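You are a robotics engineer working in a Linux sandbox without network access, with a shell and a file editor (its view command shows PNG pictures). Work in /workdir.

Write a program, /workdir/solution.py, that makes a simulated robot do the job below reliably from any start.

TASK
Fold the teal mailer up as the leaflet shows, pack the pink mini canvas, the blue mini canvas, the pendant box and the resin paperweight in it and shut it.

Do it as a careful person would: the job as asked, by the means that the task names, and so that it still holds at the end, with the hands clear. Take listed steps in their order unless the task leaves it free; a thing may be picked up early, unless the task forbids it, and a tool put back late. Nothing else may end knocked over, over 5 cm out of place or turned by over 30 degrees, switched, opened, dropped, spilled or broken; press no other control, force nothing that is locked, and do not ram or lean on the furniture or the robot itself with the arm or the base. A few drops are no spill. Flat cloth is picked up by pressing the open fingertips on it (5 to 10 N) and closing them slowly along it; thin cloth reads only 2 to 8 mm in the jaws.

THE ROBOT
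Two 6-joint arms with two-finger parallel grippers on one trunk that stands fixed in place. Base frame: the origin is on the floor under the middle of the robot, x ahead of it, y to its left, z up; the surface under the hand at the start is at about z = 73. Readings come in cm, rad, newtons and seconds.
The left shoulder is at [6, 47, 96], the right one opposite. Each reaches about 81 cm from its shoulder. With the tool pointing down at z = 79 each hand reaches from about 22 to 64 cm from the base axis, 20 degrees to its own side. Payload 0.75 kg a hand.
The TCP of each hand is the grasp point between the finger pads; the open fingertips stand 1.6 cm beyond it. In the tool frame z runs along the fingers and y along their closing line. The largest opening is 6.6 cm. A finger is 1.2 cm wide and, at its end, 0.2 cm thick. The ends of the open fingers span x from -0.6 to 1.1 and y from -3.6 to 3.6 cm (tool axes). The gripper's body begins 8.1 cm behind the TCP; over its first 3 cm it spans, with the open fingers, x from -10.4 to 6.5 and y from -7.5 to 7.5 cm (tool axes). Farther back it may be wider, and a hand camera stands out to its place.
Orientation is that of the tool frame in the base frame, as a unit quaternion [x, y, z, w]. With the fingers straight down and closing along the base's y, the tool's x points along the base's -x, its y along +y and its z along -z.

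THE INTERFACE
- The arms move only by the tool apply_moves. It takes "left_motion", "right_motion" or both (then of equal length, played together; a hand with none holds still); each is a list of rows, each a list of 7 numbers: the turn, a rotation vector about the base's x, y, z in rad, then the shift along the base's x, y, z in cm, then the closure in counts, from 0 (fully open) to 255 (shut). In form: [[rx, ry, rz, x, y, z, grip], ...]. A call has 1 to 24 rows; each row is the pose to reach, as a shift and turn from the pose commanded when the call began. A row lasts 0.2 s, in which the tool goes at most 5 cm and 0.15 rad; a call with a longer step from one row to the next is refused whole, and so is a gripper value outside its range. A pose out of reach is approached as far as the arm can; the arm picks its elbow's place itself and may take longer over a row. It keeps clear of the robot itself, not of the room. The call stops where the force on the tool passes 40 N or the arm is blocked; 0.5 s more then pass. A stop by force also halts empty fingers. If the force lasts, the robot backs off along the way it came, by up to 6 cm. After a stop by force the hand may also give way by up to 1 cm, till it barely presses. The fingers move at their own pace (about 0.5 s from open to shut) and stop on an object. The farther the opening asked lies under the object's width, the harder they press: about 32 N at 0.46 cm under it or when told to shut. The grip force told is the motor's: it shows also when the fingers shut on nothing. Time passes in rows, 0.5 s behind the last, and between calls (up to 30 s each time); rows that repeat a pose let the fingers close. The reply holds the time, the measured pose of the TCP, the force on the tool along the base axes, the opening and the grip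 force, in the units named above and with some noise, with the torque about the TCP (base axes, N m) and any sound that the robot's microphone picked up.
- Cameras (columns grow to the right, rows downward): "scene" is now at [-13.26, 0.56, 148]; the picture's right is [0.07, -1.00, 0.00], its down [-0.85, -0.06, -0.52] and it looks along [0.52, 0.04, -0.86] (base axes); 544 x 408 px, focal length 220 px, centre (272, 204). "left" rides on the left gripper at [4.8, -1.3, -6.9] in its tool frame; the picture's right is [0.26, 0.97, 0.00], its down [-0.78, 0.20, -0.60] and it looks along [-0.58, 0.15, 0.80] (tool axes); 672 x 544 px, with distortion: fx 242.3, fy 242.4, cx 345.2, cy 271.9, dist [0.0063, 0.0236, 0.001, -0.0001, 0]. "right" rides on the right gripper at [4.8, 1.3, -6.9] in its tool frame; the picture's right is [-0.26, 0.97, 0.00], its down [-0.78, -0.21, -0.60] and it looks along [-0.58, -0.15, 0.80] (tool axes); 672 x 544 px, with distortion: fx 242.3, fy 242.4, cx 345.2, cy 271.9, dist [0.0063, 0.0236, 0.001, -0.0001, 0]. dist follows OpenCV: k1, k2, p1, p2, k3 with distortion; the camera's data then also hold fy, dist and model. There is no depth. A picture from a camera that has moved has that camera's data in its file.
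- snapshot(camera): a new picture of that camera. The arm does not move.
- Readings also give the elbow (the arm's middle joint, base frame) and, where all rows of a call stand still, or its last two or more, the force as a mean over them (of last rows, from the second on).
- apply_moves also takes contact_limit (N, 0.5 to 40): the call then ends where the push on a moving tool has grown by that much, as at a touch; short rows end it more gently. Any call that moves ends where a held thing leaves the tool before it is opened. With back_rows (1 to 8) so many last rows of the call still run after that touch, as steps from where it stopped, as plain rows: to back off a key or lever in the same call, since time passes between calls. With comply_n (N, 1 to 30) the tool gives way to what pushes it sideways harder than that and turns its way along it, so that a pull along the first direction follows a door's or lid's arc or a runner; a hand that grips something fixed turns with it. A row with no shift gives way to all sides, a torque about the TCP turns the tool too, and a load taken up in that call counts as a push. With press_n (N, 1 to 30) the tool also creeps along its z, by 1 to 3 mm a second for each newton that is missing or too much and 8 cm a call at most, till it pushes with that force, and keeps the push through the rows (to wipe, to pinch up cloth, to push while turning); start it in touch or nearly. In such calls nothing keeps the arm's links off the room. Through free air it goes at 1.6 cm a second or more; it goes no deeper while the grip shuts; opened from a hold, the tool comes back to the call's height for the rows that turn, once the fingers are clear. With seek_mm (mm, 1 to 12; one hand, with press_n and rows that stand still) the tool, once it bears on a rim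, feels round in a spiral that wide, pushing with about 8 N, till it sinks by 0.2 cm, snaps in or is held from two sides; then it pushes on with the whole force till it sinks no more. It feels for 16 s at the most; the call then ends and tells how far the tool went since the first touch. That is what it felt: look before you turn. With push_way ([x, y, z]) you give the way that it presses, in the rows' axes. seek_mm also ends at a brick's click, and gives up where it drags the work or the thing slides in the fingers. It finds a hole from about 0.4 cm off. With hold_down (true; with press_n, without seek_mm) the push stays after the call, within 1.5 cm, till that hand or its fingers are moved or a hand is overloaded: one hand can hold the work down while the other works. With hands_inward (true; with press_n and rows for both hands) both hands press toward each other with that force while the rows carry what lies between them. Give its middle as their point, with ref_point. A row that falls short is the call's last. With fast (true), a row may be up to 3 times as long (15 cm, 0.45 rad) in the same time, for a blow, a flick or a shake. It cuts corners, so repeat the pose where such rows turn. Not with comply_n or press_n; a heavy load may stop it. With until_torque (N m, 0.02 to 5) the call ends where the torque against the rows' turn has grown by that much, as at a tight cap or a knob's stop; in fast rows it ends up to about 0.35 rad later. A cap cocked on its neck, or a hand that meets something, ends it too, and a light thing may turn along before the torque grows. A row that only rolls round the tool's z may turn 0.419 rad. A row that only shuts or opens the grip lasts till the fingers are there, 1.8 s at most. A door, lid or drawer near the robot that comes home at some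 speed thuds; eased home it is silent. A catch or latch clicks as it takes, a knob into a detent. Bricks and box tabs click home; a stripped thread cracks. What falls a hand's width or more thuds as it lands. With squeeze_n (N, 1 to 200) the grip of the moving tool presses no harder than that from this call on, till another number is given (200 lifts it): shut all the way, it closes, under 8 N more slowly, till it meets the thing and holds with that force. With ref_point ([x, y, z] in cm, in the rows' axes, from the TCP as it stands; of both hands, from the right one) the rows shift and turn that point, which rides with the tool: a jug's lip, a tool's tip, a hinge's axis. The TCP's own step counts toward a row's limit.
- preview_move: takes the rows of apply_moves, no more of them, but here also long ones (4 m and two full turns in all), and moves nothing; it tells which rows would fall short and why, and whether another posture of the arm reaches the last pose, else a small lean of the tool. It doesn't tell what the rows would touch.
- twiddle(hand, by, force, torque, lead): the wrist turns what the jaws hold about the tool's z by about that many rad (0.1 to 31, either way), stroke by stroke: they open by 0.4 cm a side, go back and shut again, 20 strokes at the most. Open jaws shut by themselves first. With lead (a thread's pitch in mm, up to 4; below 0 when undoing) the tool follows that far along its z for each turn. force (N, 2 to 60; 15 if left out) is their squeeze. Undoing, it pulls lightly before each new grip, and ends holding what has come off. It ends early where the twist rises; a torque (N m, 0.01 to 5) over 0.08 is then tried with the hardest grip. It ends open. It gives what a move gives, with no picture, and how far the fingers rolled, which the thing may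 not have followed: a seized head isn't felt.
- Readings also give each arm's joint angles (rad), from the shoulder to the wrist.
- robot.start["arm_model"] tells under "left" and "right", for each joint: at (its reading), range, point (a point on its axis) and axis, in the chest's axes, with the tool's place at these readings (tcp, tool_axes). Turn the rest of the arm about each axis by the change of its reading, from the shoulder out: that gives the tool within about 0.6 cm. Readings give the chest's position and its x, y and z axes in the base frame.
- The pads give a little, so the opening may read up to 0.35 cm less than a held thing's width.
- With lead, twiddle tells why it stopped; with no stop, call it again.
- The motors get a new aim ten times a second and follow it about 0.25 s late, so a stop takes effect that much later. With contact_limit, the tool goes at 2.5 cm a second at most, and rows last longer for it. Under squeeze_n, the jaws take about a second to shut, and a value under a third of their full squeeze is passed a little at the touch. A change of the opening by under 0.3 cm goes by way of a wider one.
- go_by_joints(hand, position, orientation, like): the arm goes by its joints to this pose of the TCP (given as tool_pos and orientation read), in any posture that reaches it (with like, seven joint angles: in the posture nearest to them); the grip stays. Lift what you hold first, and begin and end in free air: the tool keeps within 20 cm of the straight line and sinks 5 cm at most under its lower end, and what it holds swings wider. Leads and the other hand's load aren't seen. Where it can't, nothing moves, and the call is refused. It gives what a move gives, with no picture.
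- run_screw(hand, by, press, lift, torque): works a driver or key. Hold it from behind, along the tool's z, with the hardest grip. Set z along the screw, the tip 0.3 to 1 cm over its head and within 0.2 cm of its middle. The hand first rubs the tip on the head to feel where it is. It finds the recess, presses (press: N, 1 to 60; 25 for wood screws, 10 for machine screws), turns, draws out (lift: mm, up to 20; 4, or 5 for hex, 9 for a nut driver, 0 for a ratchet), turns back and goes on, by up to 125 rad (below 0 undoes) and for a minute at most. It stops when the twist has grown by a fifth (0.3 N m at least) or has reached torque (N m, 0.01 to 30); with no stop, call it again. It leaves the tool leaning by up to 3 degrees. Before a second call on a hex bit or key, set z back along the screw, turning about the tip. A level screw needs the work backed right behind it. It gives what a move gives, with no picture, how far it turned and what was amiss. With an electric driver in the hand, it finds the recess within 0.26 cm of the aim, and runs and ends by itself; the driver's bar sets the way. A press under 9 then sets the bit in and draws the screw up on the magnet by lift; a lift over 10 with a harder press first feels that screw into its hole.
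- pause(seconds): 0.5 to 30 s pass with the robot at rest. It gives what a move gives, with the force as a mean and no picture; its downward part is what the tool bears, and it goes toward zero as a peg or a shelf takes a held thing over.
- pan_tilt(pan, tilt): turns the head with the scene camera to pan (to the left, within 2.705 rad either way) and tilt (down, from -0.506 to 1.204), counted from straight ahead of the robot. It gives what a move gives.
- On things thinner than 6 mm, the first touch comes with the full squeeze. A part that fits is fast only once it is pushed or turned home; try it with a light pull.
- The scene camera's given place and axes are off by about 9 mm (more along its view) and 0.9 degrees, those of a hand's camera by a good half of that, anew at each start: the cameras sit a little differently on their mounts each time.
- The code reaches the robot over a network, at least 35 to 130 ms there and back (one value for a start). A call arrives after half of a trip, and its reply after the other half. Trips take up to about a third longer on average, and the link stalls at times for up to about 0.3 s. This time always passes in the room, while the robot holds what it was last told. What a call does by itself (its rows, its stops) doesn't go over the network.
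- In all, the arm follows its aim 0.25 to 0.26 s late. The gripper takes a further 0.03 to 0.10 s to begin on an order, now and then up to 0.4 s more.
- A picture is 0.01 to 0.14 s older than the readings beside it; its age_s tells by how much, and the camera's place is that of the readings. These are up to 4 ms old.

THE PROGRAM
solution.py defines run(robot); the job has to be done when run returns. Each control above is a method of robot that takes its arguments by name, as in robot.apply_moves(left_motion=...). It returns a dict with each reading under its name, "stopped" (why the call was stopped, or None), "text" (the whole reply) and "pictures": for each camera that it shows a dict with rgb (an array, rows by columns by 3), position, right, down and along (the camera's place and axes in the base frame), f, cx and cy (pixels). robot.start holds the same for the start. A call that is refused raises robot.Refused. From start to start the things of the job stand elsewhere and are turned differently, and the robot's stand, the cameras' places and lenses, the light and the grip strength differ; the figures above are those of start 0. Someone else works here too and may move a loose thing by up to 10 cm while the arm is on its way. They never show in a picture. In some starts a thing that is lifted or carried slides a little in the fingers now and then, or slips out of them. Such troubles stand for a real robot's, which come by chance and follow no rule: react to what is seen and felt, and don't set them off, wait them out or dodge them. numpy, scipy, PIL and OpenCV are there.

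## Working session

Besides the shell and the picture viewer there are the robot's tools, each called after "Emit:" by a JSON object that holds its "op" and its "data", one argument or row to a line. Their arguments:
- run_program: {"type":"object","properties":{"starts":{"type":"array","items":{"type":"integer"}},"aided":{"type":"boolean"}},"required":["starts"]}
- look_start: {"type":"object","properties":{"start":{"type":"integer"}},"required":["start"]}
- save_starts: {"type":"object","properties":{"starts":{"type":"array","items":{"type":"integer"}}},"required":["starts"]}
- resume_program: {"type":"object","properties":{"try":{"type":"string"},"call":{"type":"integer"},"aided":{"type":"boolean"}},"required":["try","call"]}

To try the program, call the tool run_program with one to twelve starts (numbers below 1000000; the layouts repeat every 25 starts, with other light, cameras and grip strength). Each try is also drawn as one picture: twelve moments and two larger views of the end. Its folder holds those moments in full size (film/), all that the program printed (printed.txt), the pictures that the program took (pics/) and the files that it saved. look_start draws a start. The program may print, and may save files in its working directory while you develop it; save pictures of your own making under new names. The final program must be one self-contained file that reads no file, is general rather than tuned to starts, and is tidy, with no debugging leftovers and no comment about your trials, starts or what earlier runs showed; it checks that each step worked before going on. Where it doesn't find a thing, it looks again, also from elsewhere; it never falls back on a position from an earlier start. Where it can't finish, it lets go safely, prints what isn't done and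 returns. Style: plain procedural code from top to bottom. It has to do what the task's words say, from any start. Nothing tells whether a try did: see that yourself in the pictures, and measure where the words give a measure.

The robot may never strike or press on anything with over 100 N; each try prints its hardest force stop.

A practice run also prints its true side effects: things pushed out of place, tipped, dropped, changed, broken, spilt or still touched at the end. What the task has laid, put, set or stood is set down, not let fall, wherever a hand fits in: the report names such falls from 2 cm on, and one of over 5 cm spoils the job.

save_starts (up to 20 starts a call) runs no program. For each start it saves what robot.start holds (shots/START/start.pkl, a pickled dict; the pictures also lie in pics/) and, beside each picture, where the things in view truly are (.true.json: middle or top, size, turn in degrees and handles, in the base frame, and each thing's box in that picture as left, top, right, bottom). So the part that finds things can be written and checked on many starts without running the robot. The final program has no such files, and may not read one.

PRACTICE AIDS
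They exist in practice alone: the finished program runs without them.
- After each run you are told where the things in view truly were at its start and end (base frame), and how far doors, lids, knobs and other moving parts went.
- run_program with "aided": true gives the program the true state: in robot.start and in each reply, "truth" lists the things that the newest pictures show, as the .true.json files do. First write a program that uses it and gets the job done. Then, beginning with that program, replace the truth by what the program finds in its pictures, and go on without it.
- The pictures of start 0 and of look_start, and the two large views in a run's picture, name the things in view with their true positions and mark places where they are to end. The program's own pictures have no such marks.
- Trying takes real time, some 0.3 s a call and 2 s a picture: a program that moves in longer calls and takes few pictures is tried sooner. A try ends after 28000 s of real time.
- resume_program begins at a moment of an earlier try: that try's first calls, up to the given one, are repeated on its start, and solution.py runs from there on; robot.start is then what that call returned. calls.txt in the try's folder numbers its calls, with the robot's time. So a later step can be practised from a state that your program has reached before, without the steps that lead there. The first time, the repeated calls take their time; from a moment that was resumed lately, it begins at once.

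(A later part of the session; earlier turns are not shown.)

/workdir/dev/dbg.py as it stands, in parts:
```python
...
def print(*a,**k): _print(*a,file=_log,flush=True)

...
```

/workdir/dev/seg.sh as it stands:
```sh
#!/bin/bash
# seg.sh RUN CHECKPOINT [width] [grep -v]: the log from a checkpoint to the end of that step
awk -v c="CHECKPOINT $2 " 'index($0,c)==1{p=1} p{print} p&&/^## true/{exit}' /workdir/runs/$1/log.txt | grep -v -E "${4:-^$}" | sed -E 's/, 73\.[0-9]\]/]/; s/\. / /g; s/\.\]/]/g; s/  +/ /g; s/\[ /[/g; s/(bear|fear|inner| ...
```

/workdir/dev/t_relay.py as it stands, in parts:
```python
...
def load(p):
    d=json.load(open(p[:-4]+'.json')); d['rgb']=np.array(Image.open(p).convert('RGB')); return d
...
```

```bash
cd /workdir; cat dev/p_pack.py; sed -n 1,16p dev/p_item.py; python3 - <<'E'
import pickle,glob
for s in (25,27,40,41,47):
    st,_,tr=pickle.load(open(f'/workdir/runs/087_start{s}/cp_shut_lid0.pkl','rb'))
    import numpy as np
    m=tr['teal mailer']; a=np.radians(m['yaw']); R=np.array([[np.cos(a),np.sin(a)],[-np.sin(a),np.cos(a)]])
    for n in ('pink mini canvas','blue mini canvas','pendant box','resin paperweight'):
        e=tr[n]; print(s,n,(R@(np.array(e['centre'][:2])-m['centre'][:2])).round(1),e['foot_top_z'],round(e['yaw']-m['yaw']),e['tilt'],e.get('size'))
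E
```

```text
# ---------------------------------------------------------------- packing
# name -> where its top is to be in the mailer frame: the canvases side by side, the small things on them
BERTHS = {'pink canvas': (-3.1, 0.2, 1.88), 'blue canvas': (3.1, 0.2, 1.88), 'pendant box': (-3.0, 0.2, 3.68), 'paperweight': (3.0, 0.2, 3.68)}
SYMMETRY = {'pink canvas': 180, 'blue canvas': 180, 'pendant box': 90, 'paperweight': 30}
LEAST_COLOUR = {'pink canvas': 0.03, 'blue canvas': 0.09, 'pendant box': 0.2, 'paperweight': 0.06}


def hold_of(name, way, pitch):
    """The tool's pose on a thing, in the frame of its top face, with the wrist leaning toward the camera's side by pitch."""
    turn = turn_about(UP, way) @ frame(-UP, [-1, 0, 0]) @ turn_about([0, 1, 0], -pitch)
    return pose(turn, UP * (0.4 - THINGS[name][2]) - turn @ tip_of())


def covered(pic, place, radii):
    """The share of some rings round a place on the table at which a picture of the head's camera does not show the bare table."""
    rings = np.array([(r * cosine(a), r * sine(a), 0) for r in radii for a in range(0, 360, 20)])
    colour = sample(channels(pic)['white'], project(pic, camera_of(pic), (rings + [*place[:2], TABLE])[None]))[0]
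    return np.mean((colour.min(1) < 0.72) | (np.ptp(colour, axis=1) > 0.15))


def see_thing(name):
    """A thing's pose, on the board or on the bare table, and the picture of the head's camera that shows it; or None."""
    for pan, tilt in ((0.0, 0.98), (-0.35, 0.9), (0.45, 0.95)):
        note(S['robot'].pan_tilt(pan=pan, tilt=tilt))
        pic = snapshot('scene')
        spot, share = spot_thing(name, pic, camera_of(pic), (45, 4), (23, 44), TABLE + THINGS[name][2] + BOARD / 2)
        if share > LEAST_COLOUR[name]:
            T = fit_thing(name, pic, camera_of(pic), spot)[0]
            T[2, 3] = TABLE + THINGS[name][2] + BOARD * (covered(pic, T[:2, 3] + (0.8, 0), [5.2]) > 0.35)
            return T, pic
    return None, pic


def look_at_thing(hand, name, near):
    """A thing's pose as a hand's camera shows it, turned as nearly as its shape allows like the pose expected; or None."""
    pic = snapshot(hand)
    cam = true_pose(hand) @ S['mount'][hand]
    spot, share = spot_thing(name, pic, cam, near[:2, 3], (12, 12), near[2, 3])
    T, match = fit_thing(name, pic, cam, spot, 0.4, yaw_of(near), 0.2 * (SYMMETRY[name] == 180))
    if share < LEAST_COLOUR[name] or match < 0.4:
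        return None
    period = SYMMETRY[name]
    turn = 0 if name == 'paperweight' else (yaw_of(T) - yaw_of(near) + period / 2) % period - period / 2
    return pose(turn_about(UP, yaw_of(near) + turn), [*T[:2, 3], near[2, 3]])


def holds(hand, name):
    return abs(S['now'][hand + '_grip_width'] - THINGS[name][0]) < 0.7


def reach_of(hand, T):
    """How far the wrist is from the shoulder."""
    return np.linalg.norm(T[:3, 3] - 20 * T[:3, 2] - S['chain'][hand]['points'][1])


def choose_hold(name, T):
    """The hand and the hold that take a thing most easily. The left hand with a pitch of 25 can pack it straight away."""
    best = np.inf, None
    for cost, hand, pitch, skew in ((0, 'left', 25, 0), (1.0, 'right', 25, 0), (1.3, 'right', 38, 0), (1.4, 'left', 38, 0),
                                    (1.8, 'right', 38, 18), (1.8, 'right', 38, -18), (1.9, 'left', 38, 18), (1.9, 'left', 38, -18)):
        for way in range(skew, 360 + skew, SYMMETRY[name]):
            grasp = T @ hold_of(name, way, pitch)
            if cost < best[0] and reach_of(hand, grasp) < 61:
                ease = cost + strain(hand, [shifted(grasp, 5 * UP), grasp]) + 0.02 * max(0, reach_of(hand, grasp) - 50)
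                best = min(best, (ease, (hand, way, pitch)), key=lambda b: b[0])
    return best[1]


def let_go(hand, opening, rise=6):
    unpinch(hand, opening)
    move(hand, shifted(aim_of(hand), rise * UP))


def take_thing(hand, name, T, hold):
    """Looks at a thing from just above, grasps and lifts it. Gives the pose at which it was last seen, or None, and whether the hand has it."""
    S['shift'][hand], S['twist'][hand] = np.zeros(3), S['usual'][hand]
    travel(hand, shifted(T @ hold, 5 * UP), grip=0, then=[T @ hold])
    seen = look_at_thing(hand, name, T)
    if seen is None or apart(seen, T) > 8 or strain(hand, [seen @ hold]) > 3.5:
        return seen, False
    if apart(seen, T) > 1.5:
        move(hand, shifted(seen @ hold, 4 * UP))
        again = look_at_thing(hand, name, seen)
        seen = seen if again is None else again
    grasp = seen @ hold
    move(hand, shifted(grasp, 2.2 * UP))
    settle(hand, shifted(grasp, 2.2 * UP))
    move(hand, grasp, step=1.2)
    settle(hand, grasp, 0.3, 1)
    move(hand, *[aim_of(hand)] * 6, grip=255, squeeze_n=20, touching=True)
    if holds(hand, name):
        move(hand, shifted(grasp, 3.2 * UP))
    if holds(hand, name):
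        return seen, True
    let_go(hand, 6.6)
    return None, False


def set_down(hand, name, T, opening):
    """Lowers what the hand holds till the tool is at a pose, and lets go. Tells whether the hand still had it there."""
    move(hand, shifted(T, 1.5 * UP), step=2.5)
    settle(hand, shifted(T, 1.5 * UP))
    move(hand, shifted(T, -0.2 * UP), step=1, touching=True)
    had = holds(hand, name)
    let_go(hand, opening, 8)
    return had


def relay_place(hand, name, hold, pic, error):
    """A clear place on the table where this hand can set a thing down and the left hand can easily take it.
    error is how far things truly lie from where the picture of the head's camera shows them."""
    shoulder = S['chain'][hand]['points'][1]
    options = []
    for x in np.arange(30.0, 54, 1.5):
        for y in np.arange(-6.0, 19, 1.5):
            place = np.array([x, y, TABLE + THINGS[name][2]])
            facing = np.degrees(np.arctan2(*(shoulder - place)[1::-1]) - np.arctan2(hold[1, 0], hold[0, 0]))
            crowded = 60 * covered(pic, place - error, (0, 2.5, 4.5, 6)) + 0.3 * max(0, y - 11) + 0.5 * max(0, 34 - x)
            for turn in (0, -40, 40):
                T = pose(turn_about(UP, facing + turn), place)
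                far = min(reach_of('left', T @ hold_of(name, way, 25)) for way in range(0, 360, SYMMETRY[name]))
                options.append((crowded + abs(turn) / 80 + np.interp([reach_of(hand, T @ hold) - 1, far], (54, 58, 78), (0, 3, 100)).sum(), T))
    return min(options, key=lambda o: o[0])[1]


def berth_of(name):
    return S['mailer'] @ pose(np.eye(3), BERTHS[name])


def lies_inside(T):
    return T is not None and (np.abs((np.linalg.inv(S['mailer']) @ T)[:2, 3]) < (7, 4.5)).all()


def stow(name):
    """Carries what the left hand holds into the mailer. Tells whether it then lies there."""
    hold = hold_of(name, 0, 25)

    def over(x, y):
        return S['mailer'] @ pose(np.eye(3), [x, y, 7.6 + THINGS[name][2]]) @ hold

    travel('left', over(15, -7), TABLE + 6, then=[over(*BERTHS[name][:2]), berth_of(name) @ hold])
    if not (holds('left', name) and see_mailer({'back': 2, 'lid': 2})):
        return False
    if apart(aim_of('left'), over(15, -7)) > 5:
        travel('left', over(15, -7), TABLE + 6, then=[over(*BERTHS[name][:2]), berth_of(name) @ hold])
    move('left', over(*BERTHS[name][:2]))
    look('left', {'back': 2, 'lid': 2})
    if not (holds('left', name) and set_down('left', name, berth_of(name) @ hold, THINGS[name][0] + 0.75)):
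        return False
    move('left', over(BERTHS[name][0], -2), grip=0)
    return see_mailer({'back': 2, 'lid': 2}) and lies_inside(look_at_thing('left', name, berth_of(name)))


def pack(name):
    """Puts a thing into the mailer. What the left hand cannot take as it lies is first set down nearer to it."""
    if not station(44, 37, -65, 4):
        return False
    T = None
    for attempt in range(6):
        if T is None:
            if attempt or true_pose('left')[1, 3] < 22:
                park('left')
            park('right')
            (T, pic), error = see_thing(name), None
            if T is None or lies_inside(T):
                return T is not None
        choice = choose_hold(name, T)
        if choice is None:
            return False
        hand, way, pitch = choice
        if hand == 'left' or true_pose('left')[1, 3] < 28:
            park('right' if hand == 'left' else 'left')
        hold = hold_of(name, way, pitch)
        seen, held = take_thing(hand, name, T, hold)
        if error is None and seen is not None:
            error = (seen - T)[:3, 3] * (np.linalg.norm((seen - T)[:3, 3]) < 4.5)
        if not held:
            T = seen
        elif (hand, pitch) == ('left', 25):
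            if stow(name):
                return True
            T = None
        else:
            T = relay_place(hand, name, hold, pic, error)
            travel(hand, shifted(T @ hold, 4.3 * UP), TABLE + 6, then=[T @ hold])
            T = T if holds(hand, name) and set_down(hand, name, T @ hold, 6.6) else None
    return False


# ---------------------------------------------------------------- finding the things to pack
# name -> width, length, height
THINGS = {'pink canvas': (5, 7, 1.6), 'blue canvas': (5, 7, 1.6), 'pendant box': (4.6, 4.6, 1.8), 'paperweight': (4.8, 4.8, 1.8)}
BOARD = 1.1


def colour_of(name, pic):
    """How well each pixel has the colour that marks a thing, from 0 to 1."""
    white = channels(pic)['white']
    r, g, b = np.moveaxis(white / (white.sum(2, keepdims=True) + 0.15), 2, 0)
    lit = np.clip((white.max(2) - 0.2) * 8, 0, 1)

    def above(value, low, span):
        return np.clip((value - low) / span, 0, 1)
25 pink mini canvas [-3.3  1.1] [73.3, 74.9] 0 0 [5.0, 7.0, 1.6]
25 blue mini canvas [3.3 0.8] [73.3, 74.9] 0 0 [5.0, 7.0, 1.6]
25 pendant box [-3.2  0.1] [74.9, 76.7] -90 0 [4.6, 4.6, 1.8]
25 resin paperweight [3.4 0.3] [74.9, 76.7] -46 0 [4.8, 4.8, 1.8]
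27 pink mini canvas [-3.3 -0.6] [73.3, 74.9] 181 0 [5.0, 7.0, 1.6]
27 blue mini canvas [ 3.4 -0.5] [73.3, 74.9] 180 0 [5.0, 7.0, 1.6]
27 pendant box [-3.2 -0.4] [74.9, 76.7] 87 0 [4.6, 4.6, 1.8]
27 resin paperweight [ 3.1 -1.1] [74.9, 76.7] 132 0 [4.8, 4.8, 1.8]
40 pink mini canvas [-3.2  0.3] [73.3, 74.9] 180 0 [5.0, 7.0, 1.6]
40 blue mini canvas [3.5 1.1] [73.3, 74.9] 0 0 [5.0, 7.0, 1.6]
40 pendant box [-2.9  0. ] [74.9, 76.7] 180 0 [4.6, 4.6, 1.8]
40 resin paperweight [3.5 0.4] [74.9, 76.7] 132 0 [4.8, 4.8, 1.8]
41 pink mini canvas [-3.2  0.1] [73.3, 74.9] -1 0 [5.0, 7.0, 1.6]
41 blue mini canvas [3.2 0.4] [73.3, 74.9] -1 0 [5.0, 7.0, 1.6]
41 pendant box [-3.1 -0.3] [74.9, 76.7] -90 0 [4.6, 4.6, 1.8]
41 resin paperweight [3.4 0.1] [74.9, 76.7] 82 0 [4.8, 4.8, 1.8]
47 pink mini canvas [-3.6  0.3] [73.3, 74.9] -4 0 [5.0, 7.0, 1.6]
47 blue mini canvas [ 3.2 -1. ] [73.3, 74.9] -1 0 [5.0, 7.0, 1.6]
47 pendant box [-3.   0.4] [74.9, 76.7] 0 0 [4.6, 4.6, 1.8]
47 resin paperweight [3.3 0.2] [74.9, 76.7] 1 0 [4.8, 4.8, 1.8]
```

```bash
cd /workdir; for f in runs/087_start*/log.txt; do grep -A1 "held thing left" $f | grep -v STOP | grep -v '^--' | cut -c1-90 | sed "s|^|${f:9:7} |"; done; grep -h STOP runs/087_start*/log.txt | sed -E 's/STOP [0-9]+ stopped in row [0-9]+//' | cut -c1-70 | sed -E 's/[0-9]+/N/g' | sort | uniq -c; dev/seg.sh 087_start42 crease_sides0 200;  dev/seg.sh 087_start42 close_side_L0 220
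```

```text
start25   313 t632 roll_side<lock_side l [9.2 4.3 5.4] e1.4 F[ 4. -1.  1.] w2.70 | [41.6, 28.6, 73
start25   314 t634 roll_side<lock_side l [9.1 4.2 5.2] e6.4 F[ 5. -1.  0.] w2.59 | [41.7, 28.5, 73
start25   679 t1271 follows<shut_lid l [ 0.   0.4 13.7] e7.5 F[-9.  0. -1.] w5.08 | [43.5, 34.9, 7
start25   694 t1299 follows<shut_lid l [ 0.1 -1.7 11.3] e2.6 F[-2. -1.  0.] w4.90 | [43.4, 34.8, 7
start40   52 t89 lift_edge<raise_flap l [ 0.1 -5.4  1.5] e1.1 F[ 4. -3.  6.] w4.25 | [39.1, 43.0, 
start40   514 t1063 follows<shut_lid l [-0.2 -2.  10.1] e0.5 F[-2.  0. -0.] w4.94 | [43.3, 36.1, 7
start42   304 t621 roll_side<lock_side l [9.4 4.2 5.1] e1.0 F[-4.  0.  2.] w2.36 | [41.6, 28.4, 73
start44   83 t115 lift_edge<raise_flap l [-0.3 -5.7  1. ] e1.0 F[ 8. -6.  4.] w4.08 | [43.4, 39.8,
start44   306 t593 roll_side<lock_side l [9.2 4.7 5. ] e2.5 F[-0.  1.  1.] w2.40 | [41.4, 28.7, 73
start44   647 t1180 follows<shut_lid l [-0.1 -1.8 10.8] e1.8 F[-3. -1. -1.] w4.95 | [43.4, 34.4, 7
start48   50 t83 lift_edge<raise_flap l [-0.  -6.6  1. ] e0.9 F[9. 1. 4.] w4.09 | [38.8, 36.1, 73.
start48   314 t661 roll_side<lock_side l [9.1 4.3 4.9] e0.8 F[ 4. -2.  0.] w2.39 | [40.2, 28.8, 73
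start48   719 t1386 lined_up<shut_lid l [ 0.3 -2.3  9.8] e0.4 F[-1. -1.  6.] w4.60 | [45.7, 37.6, 
    157    (left hand): the force on the tool passed its limit at N N (the re
     13    (left hand): the held thing left the tool; the commanded pose is no
CHECKPOINT crease_sides0 270 t 517.5
> 270 station 39 41.5 86 9
< 270 station -> True t518 wall875 M[41.32 42.62] 94 
> 270 take_flap_front 1
> 270 come_to 81
 271 t521 travel<come_to l [-2.3 -7.9 8.3] e0.4 F[-16 3 2] w4.48 | [41.4, 42.5] y95 t0 back77 bearL76 bearR82 fearL70 fearR78 front73
272 look37 l ok 84/102 err [-0.06 0.34] -0.5 front73(73) tw[0.9 1.8 -0.5] sh[-0 -0 -0.2] 0.1s
 square hand -0.5 head -0.1 err [-0.07 0.3 ]
< 273 come_to -> True t521 wall881 M[41.33 42.8 ] 95 
 274 t522 take_flap<crease_sides l [-2.4 -6.6 3 ] e0.2 F[2 1 4] w4.48 | [41.4, 42.5] y95 t0 back77 bearL76 fearL70 fearR78 front73
 275 t524 pinch<take_flap l [-2.4 -6.8 2.9] e0.1 F[-12 1 2] w0.18 | [41.4, 42.5] y95 t1 back77 bearL76 fearL70 fearR78 front73
< 275 take_flap_front -> True t524 wall884 M[41.33 42.8 ] 95 
 276 t525 slide<crease_sides l [-4.4 -3.7 3 ] e0.2 F[14 -2 -7] w0.18 | [39.1, 41.3] y86 t1 back77 bearL76 fearL70 fearR78 front80
 277 t530 crease_sides<go_on l [7.9 -6.8 12.6] e0.5 F[-12 -6 5] w0.18 | [39.5, 47.0, 82.8] y91 t69 back77 bearL76 fearL70 fearR83 front78 outerR66 topR3
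 279 t556 crease_sides<go_on l [-2.3 -6.6 2.9] e0.3 F[-12 2 4] w0.18 | [39.4, 41.4] y85 t0 back77 bearL76 fearL70 fearR77 front80 outerR36
 280 t561 crease_sides<go_on l [-9.6 -6.7 8 ] e0.5 F[-12 12 6] w0.18 | [39.5, 35.4, 82.5] y84 t68 back77 bearL82 fearL84 fearR77 front80 outerL66 outerR36 topL2
 282 t587 crease_sides<go_on l [-2.4 -6.6 3.2] e0.3 F[2 -1 6] w0.18 | [39.3, 41.4] y85 t1 back76 bearL80 fearL72 fearR77 front79 outerL35 outerR36
 283 t589 slide<crease_sides l [-15 -9.4 2.9] e0.3 F[-13 7 4] w0.18 | [41.1, 28.1] y89 t0 back76 bearL80 fearL72 fearR77 front81 outerL34 outerR36
 284 t590 bend<leave_front l [-2.3 -5.9 3 ] e0.2 F[13 -6 -4] w0.20 | [41.2, 28.1] y89 t0 back76 bearL80 fearL70 fearR88 front92 outerR32
 285 t591 bend<leave_flap l [-2.2 -6.1 3 ] e0.3 F[-12 5 2] w0.18 | [41.3, 28.3] y89 t0 back76 bearL80 fearL71 fearR81 front87 outerL13 outerR32
 286 t593 unpinch<leave_flap l [-2.1 -6.1 3 ] e0.3 F[4 -2 1] w4.45 | [41.2, 28.3] y89 t0 back76 bearL80 fearL71 fearR78 front86 outerL13 outerR32
 287 t594 leave_flap<leave_front l [-2.6 -6.6 8.9] e0.4 F[-0 1 -8] w4.45 | [41.2, 28.3] y89 t0 back76 bearL80 fearL71 fearR78 front86 outerL13 outerR32
288 look38 l ok 73/93 err [-0.05 -0.11] 0.0 front85(86) outerR28(32) outerL15(13) tw[0.6 -0 -0 ] sh[-0 0 -0] 0.2s
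## 288 crease_sides -> True t594 wall980 M[41.15 28.19] 89 back79 bearL72 bearR82 fearL72 fearR79 front85 outerL15 outerR28
## true back76 bearL80 bearR82 fearL71 fearR78 front86 outerL13 outerR32
CHECKPOINT close_side_L0 316 t 640.4
> 316 station 40.5 28.5 -129 2
> 316 carry
> 316 take_flap_front 1
> 316 come_to 81
 317 t646 travel<come_to l [-2.1 -6.3 8.2] e0.6 F[-12 6 2] w4.52 | [41.8, 28.2] y88 t0 back88 bearL80 fearL71 fearR90 front86 innerR98 outerL14 topR81
318 look43 l ok 67/98 err [-0.14 -0.06] -0.2 front86(86) tw[1.9 1 0.1] sh[0 -0 -0] 1.0s
 square hand -0.2 head -1.3 err [-0.09 0.03]
< 319 come_to -> True t646 wall1066 M[41.71 28.23] 87 
 320 t649 take_flap<carry l [-2.4 -5.9 3.1] e0.3 F[2 -0 5] w4.52 | [41.8, 28.2] y88 t0 back88 bearL80 fearL71 fearR90 front86 innerR98 outerL14 outerR90 topR81
 321 t649 settle<pinch l [-2.4 -6.1 2.9] e0.2 F[-13 6 3] w4.52 | [41.8, 28.2] y88 t0 back88 bearL80 fearL71 fearR90 front86 innerR98 outerL14 outerR90 topR81
 322 t651 pinch<take_flap l [-2.4 -6.2 2.9] e0.1 F[12 -6 0] w0.20 | [41.8, 28.2] y88 t0 back88 bearL80 fearL71 fearR90 front86 innerR98 outerL14 outerR90 topR81
< 322 take_flap_front -> True t651 wall1071 M[41.71 28.23] 87 
 323 t656 slide<carry l [5.6 4.6 3.8] e1.0 F[11 -4 -6] w0.18 | [40.6, 28.6] y-129 t3 back88 bearL80 fearL71 fearR90 front88 innerR98 outerL13 outerR90 topR81
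 324 t657 bend<leave_flap l [-2.4 -6 3.7] e0.9 F[-10 4 5] w0.20 | [40.6, 28.7] y-129 t3 back88 bearL80 fearL70 fearR90 front89 innerR98 outerL10 outerR90 topR81
 325 t660 unpinch<leave_flap l [-2.3 -6 3.7] e0.9 F[-4 2 0] w4.46 | [40.6, 28.6] y-129 t0 back88 bearL80 fearL70 fearR90 front89 innerR98 outerL10 outerR90 topR81
 326 t661 leave_flap<leave_front l [-2.3 -6.2 9 ] e0.2 F[10 -4 -7] w4.46 | [40.6, 28.6] y-129 t0 back88 bearL80 fearL70 fearR90 front89 innerR98 outerL10 topR81
327 look44 l ok 78/98 err [0.78 0.44] 0.1 tw[1.6 -5 0.3] sh[-0 -0 0.1] 0.2s
< 327 carry -> None t661 wall1090 M[41.38 29.04] -129 
< 327 station -> True t661 wall1090 M[41.38 29.04] -129 
> 327 come_to
 328 t666 travel<come_to l [-13 0.1 10.7] e0.5 F[-9 -2 3] w6.55 | [40.6, 28.6] y-129 t0 back88 bearL80 fearL70 front89 outerL10
329 look45 l ok 110/192 err [0.51 0.3 ] 0.3 front91(89) back87(88) outerL9(10) tw[0.1 -1 -0.6] sh[0 0 -0.4] 1.6s
 square hand 0.3 head -0.7 err [0.37 0.4 ]
< 330 come_to -> True t666 wall1101 M[40.97 29 ] -129 
## 330 close_side_L -> False t666 wall1101 M[40.97 29 ] -129 back87 bearL72 bearR90 fearL72 fearR90 front91 innerR98 lid3 outerL9 outerR90 topR82
## true back88 bearL80 bearR90 fearL70 fearR90 front89 innerR98 outerL10 outerR90 topR81
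```

```bash
cd /workdir; for f in runs/087_start*/log.txt runs/085_start*/log.txt; do echo -n "${f:5:11} "; grep -A1 -E "^## [0-9]+ crease_sides" $f | grep true | head -1 | cut -c9-; done; for f in runs/087_start*/log.txt; do echo -n "${f:9:7} "; grep -E "work_ear<fold_ear" $f | grep -o -E "fear[LR]=1[0-9][0-9]" | tr '\n' ' '; echo; done; dev/seg.sh 087_start42 fold_ear_fearL0 200 | tail -14
```

```text
087_start25 back=73 bearL=76 bearR=78 fearL=79 fearR=69 front=84 innerR=2 outerL=32 outerR=18 topR=4
087_start27 back=77 bearL=82 bearR=82 fearL=74 fearR=77 front=85 outerL=28 outerR=24 topR=5
087_start29 back=73 bearL=79 bearR=78 fearL=78 fearR=74 front=85 outerL=30 outerR=27
087_start31 back=75 bearL=77 bearR=82 fearL=77 fearR=75 front=86 innerR=3 outerL=31 outerR=26
087_start36 back=75 bearL=74 bearR=81 fearL=78 fearR=73 front=86 outerL=33 outerR=16
087_start40 back=75 bearL=78 bearR=80 fearL=80 fearR=75 front=86 innerR=5 outerL=35 outerR=16 topR=6
087_start41 back=77 bearL=80 bearR=81 fearL=79 fearR=74 front=86 innerR=5 outerL=34 outerR=16
087_start42 back=76 bearL=80 bearR=82 fearL=71 fearR=78 front=86 outerL=13 outerR=32
087_start43 back=76 bearL=83 bearR=77 fearL=73 fearR=78 front=83 outerL=29 outerR=28
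087_start44 back=77 bearL=81 bearR=83 fearL=69 fearR=79 front=84 outerL=22 outerR=26 topR=3
087_start47 back=76 bearL=82 bearR=80 fearL=75 fearR=81 front=84 outerL=31 outerR=34
087_start48 back=73 bearL=73 bearR=79 fearL=78 fearR=70 front=84 innerR=2 outerL=27 outerR=25 topR=3
085_start1/ back=70 bearL=72 bearR=76 fearL=77 fearR=67 front=83 outerL=24 outerR=14 topR=5
085_start10 back=78 bearL=82 bearR=80 fearL=77 fearR=78 front=85 outerL=33 outerR=34
085_start12 back=77 bearL=80 bearR=83 fearL=77 fearR=74 front=86 innerR=3 outerL=31 outerR=24
085_start13 back=76 bearL=82 bearR=78 fearL=77 fearR=78 front=86 outerL=29 outerR=25
085_start14 back=74 bearL=77 bearR=81 fearL=79 fearR=72 front=84 innerR=4 outerL=32 outerR=20
085_start20 back=74 bearL=77 bearR=80 fearL=79 fearR=69 front=86 innerR=2 outerL=33 outerR=15 topR=3
085_start21 back=76 bearL=80 bearR=81 fearL=77 fearR=76 front=85 outerL=33 outerR=34
085_start3/ back=77 bearL=84 bearR=81 fearL=69 fearR=74 front=83 outerL=24 outerR=25
085_start5/ back=71 bearL=77 bearR=82 fearL=78 fearR=75 front=86 outerL=31 outerR=12 topR=8
085_start7/ back=74 bearL=78 bearR=77 fearL=78 fearR=76 front=86 outerL=29 outerR=27
085_start8/ back=75 bearL=82 bearR=75 fearL=76 fearR=79 front=86 outerL=29 outerR=34
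085_start9/ back=77 bearL=81 bearR=81 fearL=77 fearR=78 front=85 innerR=2 outerL=33 outerR=30
start25 fearL=133 fearR=119 
start27 fearL=123 fearR=131 
start29 fearL=131 fearR=124 
start31 fearL=129 fearR=127 
start36 fearL=131 fearR=124 
start40 fearL=134 fearR=126 
start41 fearL=128 fearR=125 
start42 fearL=121 fearR=130 
start43 fearL=120 fearR=131 
start44 fearL=118 fearR=133 
start47 fearL=120 fearR=136 
start48 fearL=131 fearR=121 
 square hand 0.0 head -0.2 err [0.26 0 ]
< 234 come_to -> True t438 wall751 M[43.16 43.8 ] 100 
 235 t441 work_ear<fold_ear l [-11.5 -5.8 2.5] e0.8 F[3 0 4] w4.46 | [42.9, 43.8] y100 t0 back80 bearL76 front85
 236 t442 settle<pinch l [-11.7 -6.3 2.9] e0.2 F[0 -0 -7] w4.46 | [42.9, 43.8] y100 t0 back80 bearL76 front85
 237 t443 pinch<work_ear l [-11.7 -6.3 3.3] e0.2 F[18 -3 -0] w0.18 | [43.0, 43.8] y101 t0 back79 bearL76 front83
 238 t445 work_ear<fold_ear l [-11.8 -7.3 3.2] e0.2 F[-21 3 3] w0.18 | [43.3, 44.1] y98 t1 back79 bearL76 fearL-4 front62
 240 t453 work_ear<fold_ear l [-7.9 -6.5 4.6] e1.1 F[-20 2 5] w0.20 | [46.1, 46.2] y83 t3 back79 bearL76 fearL121 front57
 242 t468 work_ear<fold_ear l [-9.6 -4 3.9] e0.7 F[16 -2 -4] w0.20 | [45.2, 45.8] y84 t1 back79 bearL76 bearR82 fearL70 front76
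 243 t469 unpinch<work_ear l [-9.7 -3.9 3.9] e0.6 F[14 -3 -6] w5.47 | [45.2, 45.8] y84 t0 back79 bearL76 bearR82 fearL70 front76
 244 t470 work_ear<fold_ear l [-9.6 -4.4 9.7] e0.3 F[0 -0 -7] w5.47 | [45.2, 45.8] y84 t0 back79 bearL76 fearL70 front76
245 look32 l ok 86/116 err [-0.57 -0.45] 2.6 fearL66(70) front77(76) lid2(-1) tw[-0.7 -0.5 -2.7] sh[-0 -0 -0.2] 0.3s
< 245 work_ear_fearL -> True t470 wall800 M[44.63 45.35] 87 
## 245 fold_ear_fearL -> True t470 wall800 M[44.63 45.35] 87 back79 bearL72 bearR82 fearL72 front77 lid2
## true back79 bearL76 bearR82 fearL70 front76
```

```bash
cd /workdir; grep -h -c "force on the tool passed" runs/087_start*/log.txt | tr '\n' ' '; for f in runs/087_start*/log.txt; do grep -A1 "force on the tool passed" $f | grep -v STOP | grep -v '^--' | awk '{print $3}' ; done | sort | uniq -c | sort -rn; grep -h "force on the tool passed" runs/087_start*/log.txt | grep -o -E "at [0-9]+ N" | sort -k2 -n | uniq -c | tail -8; grep -E "^## [0-9]" runs/087_start*/log.txt | grep False | grep -v shut_lid | cut -c1-90
```

```text
5 9 4 1 27 10 27 0 4 19 44 7      69 settle<pinch
     35 take_flap<carry
     25 pinch<take_flap
      8 lift_off<lift_edge
      5 unpinch<take_flap
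      5 roll_side<lock_side
      3 lift_edge<raise_flap
      2 drag<bring_blank
      2 bend<leave_flap
      1 slide<carry
      1 press_home<lock_side
      1 lower<press_home
      4 at 50 N
      4 at 51 N
      3 at 52 N
      1 at 53 N
      1 at 55 N
      1 at 58 N
      1 at 59 N
      1 at 61 N
runs/087_start25/log.txt:## 743 fold_wing_L -> False t1365 wall2176 M[69.81 64.51] -55 bac
runs/087_start25/log.txt:## 756 fold_wing_L -> False t1382 wall2208 M[74.33 67.51] -62 bac
runs/087_start29/log.txt:## 524 fold_wing_L -> False t1057 wall1799 M[42.65 25.26] -81 bac
runs/087_start29/log.txt:## 549 fold_wing_L -> False t1104 wall1847 M[43.57 25.94] -79 bac
runs/087_start31/log.txt:## 496 close_side_R -> False t900 wall1561 M[39.73 29.19] 94 back
runs/087_start41/log.txt:## 349 close_side_L -> False t685 wall1124 M[40.02 29.27] -129 ba
runs/087_start42/log.txt:## 330 close_side_L -> False t666 wall1101 M[40.97 29.  ] -129 ba
runs/087_start42/log.txt:## 372 close_side_L -> False t749 wall1238 M[41.29 29.46] -130 ba
runs/087_start43/log.txt:## 473 close_side_R -> False t889 wall1525 M[41.13 28.37] 89 back
```

```bash
cd /workdir; for f in runs/087_start*/log.txt; do awk '/^CHECKPOINT/{c=$2} /force on the tool passed/{getline n; split(n,a," "); print FILENAME, c, a[3]}' $f; done | sed 's/runs.087_//; s/.log.txt//' | grep -v shut_lid[1-9] | sort | uniq -c; dev/seg.sh 087_start42 crease_sides1 200 | tail -22
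```

```text
      5 start25 close_side_L0 roll_side<lock_side
      1 start27 fold_front0 lift_off<lift_edge
      1 start29 fold_front0 drag<bring_blank
      1 start29 fold_front0 lift_edge<raise_flap
      2 start29 fold_front0 lift_off<lift_edge
      1 start31 fold_front0 drag<bring_blank
      1 start41 fold_front0 lift_edge<raise_flap
      1 start41 fold_front0 lift_off<lift_edge
      1 start43 fold_front0 lift_off<lift_edge
      1 start44 fold_front0 lift_edge<raise_flap
      2 start47 fold_front0 lift_off<lift_edge
      1 start48 close_side_L0 press_home<lock_side
      1 start48 close_side_R0 lower<press_home
      1 start48 fold_front0 lift_off<lift_edge
< 342 station -> True t686 wall1132 M[38.37 38.3 ] 87 
> 342 take_flap_front 1
> 342 come_to 81
 343 t687 travel<come_to l [-2.4 -6.3 8.8] e0.1 F[13 -5 -4] w4.46 | [38.8, 41.0] y88 t0 back88 bearL80 fearL70 front89 outerL10 topR81
344 look48 l ok 51/79 err [-0.28 -2.74] -0.3 front89(89) tw[0.7 -1.2 0.2] sh[-0 0 0.1] 1.0s
 square hand -0.3 head 0.3 err [-0.3 -2.79]
< 345 come_to -> True t687 wall1138 M[38.5 38.21] 88 
 346 t690 take_flap<crease_sides l [-2.5 -5.8 3.1] e0.2 F[0 -0 5] w4.46 | [38.8, 41.0] y88 t0 back88 bearL80 fearL70 fearR90 front89 outerL10
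 347 t690 settle<pinch l [-2.2 -6.2 3.1] e0.3 F[-11 2 3] w4.46 | [38.8, 41.0] y88 t0 back88 bearL80 fearL70 fearR90 front89 outerL10
 348 t691 settle<pinch l [-2.4 -5.8 2.9] e0.2 F[5 -1 1] w4.46 | [38.8, 41.0] y88 t0 back88 bearL80 fearL70 fearR90 front89 outerL10
 349 t692 pinch<take_flap l [-2.4 -6 3.1] e0.1 F[-3 1 -1] w0.18 | [38.7, 41.0] y89 t0 back88 bearL80 fearL70 fearR90 front89 outerL10
< 349 take_flap_front -> True t692 wall1143 M[38.5 38.21] 88 
 350 t694 slide<crease_sides l [0.6 -6.2 3 ] e0.1 F[12 -4 -7] w0.18 | [39.2, 44.2] y87 t0 back88 bearL80 fearL70 fearR90 front89 outerL10
 351 t699 crease_sides<close_side l [-9.8 -6.1 7.9] e0.4 F[-10 10 6] w0.18 | [39.3, 36.4, 84.8] y89 t69 back88 bearL85 fearL82 fearR90 front84 innerL5 outerL53 topL5
 353 t724 crease_sides<close_side l [-2.4 -6 3.2] e0.1 F[8 -2 2] w0.20 | [39.2, 44.2] y86 t1 back88 bearL80 fearL71 fearR90 front87 outerL16
 354 t726 slide<crease_sides l [-15 -8.9 2.9] e0.3 F[-12 7 3] w0.20 | [40.9, 31.1] y90 t0 back88 bearL80 fearL71 fearR90 front88 outerL12
 355 t727 bend<leave_flap l [-2.4 -5.9 2.9] e0.2 F[-13 6 4] w0.18 | [40.8, 31.1] y90 t0 back88 bearL80 fearL71 fearR90 front88 outerL12
 356 t728 unpinch<leave_flap l [-2.3 -5.9 2.8] e0.3 F[-5 2 4] w4.46 | [40.8, 31.1] y90 t0 back88 bearL80 fearL71 fearR90 front88 outerL12
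 357 t730 leave_flap<leave_front l [-2.3 -6.7 9 ] e0.4 F[-0 0 -7] w4.46 | [40.8, 31.1] y90 t0 back88 bearL80 fearL71 front88 outerL12 topR81
358 look49 l ok 61/83 err [0.03 0.15] -0.3 front89(88) outerR90 outerL20(12) tw[-0.4 0.1 -0.2] sh[-0 -0 -0.3] 0.2s
## 358 crease_sides -> True t730 wall1202 M[40.83 31.25] 90 back87 bearL72 bearR90 fearL72 fearR90 front89 innerR98 lid3 outerL20 outerR90 topR82
## true back88 bearL80 bearR90 fearL71 fearR90 front88 innerR98 outerL12 outerR90 topR81
```

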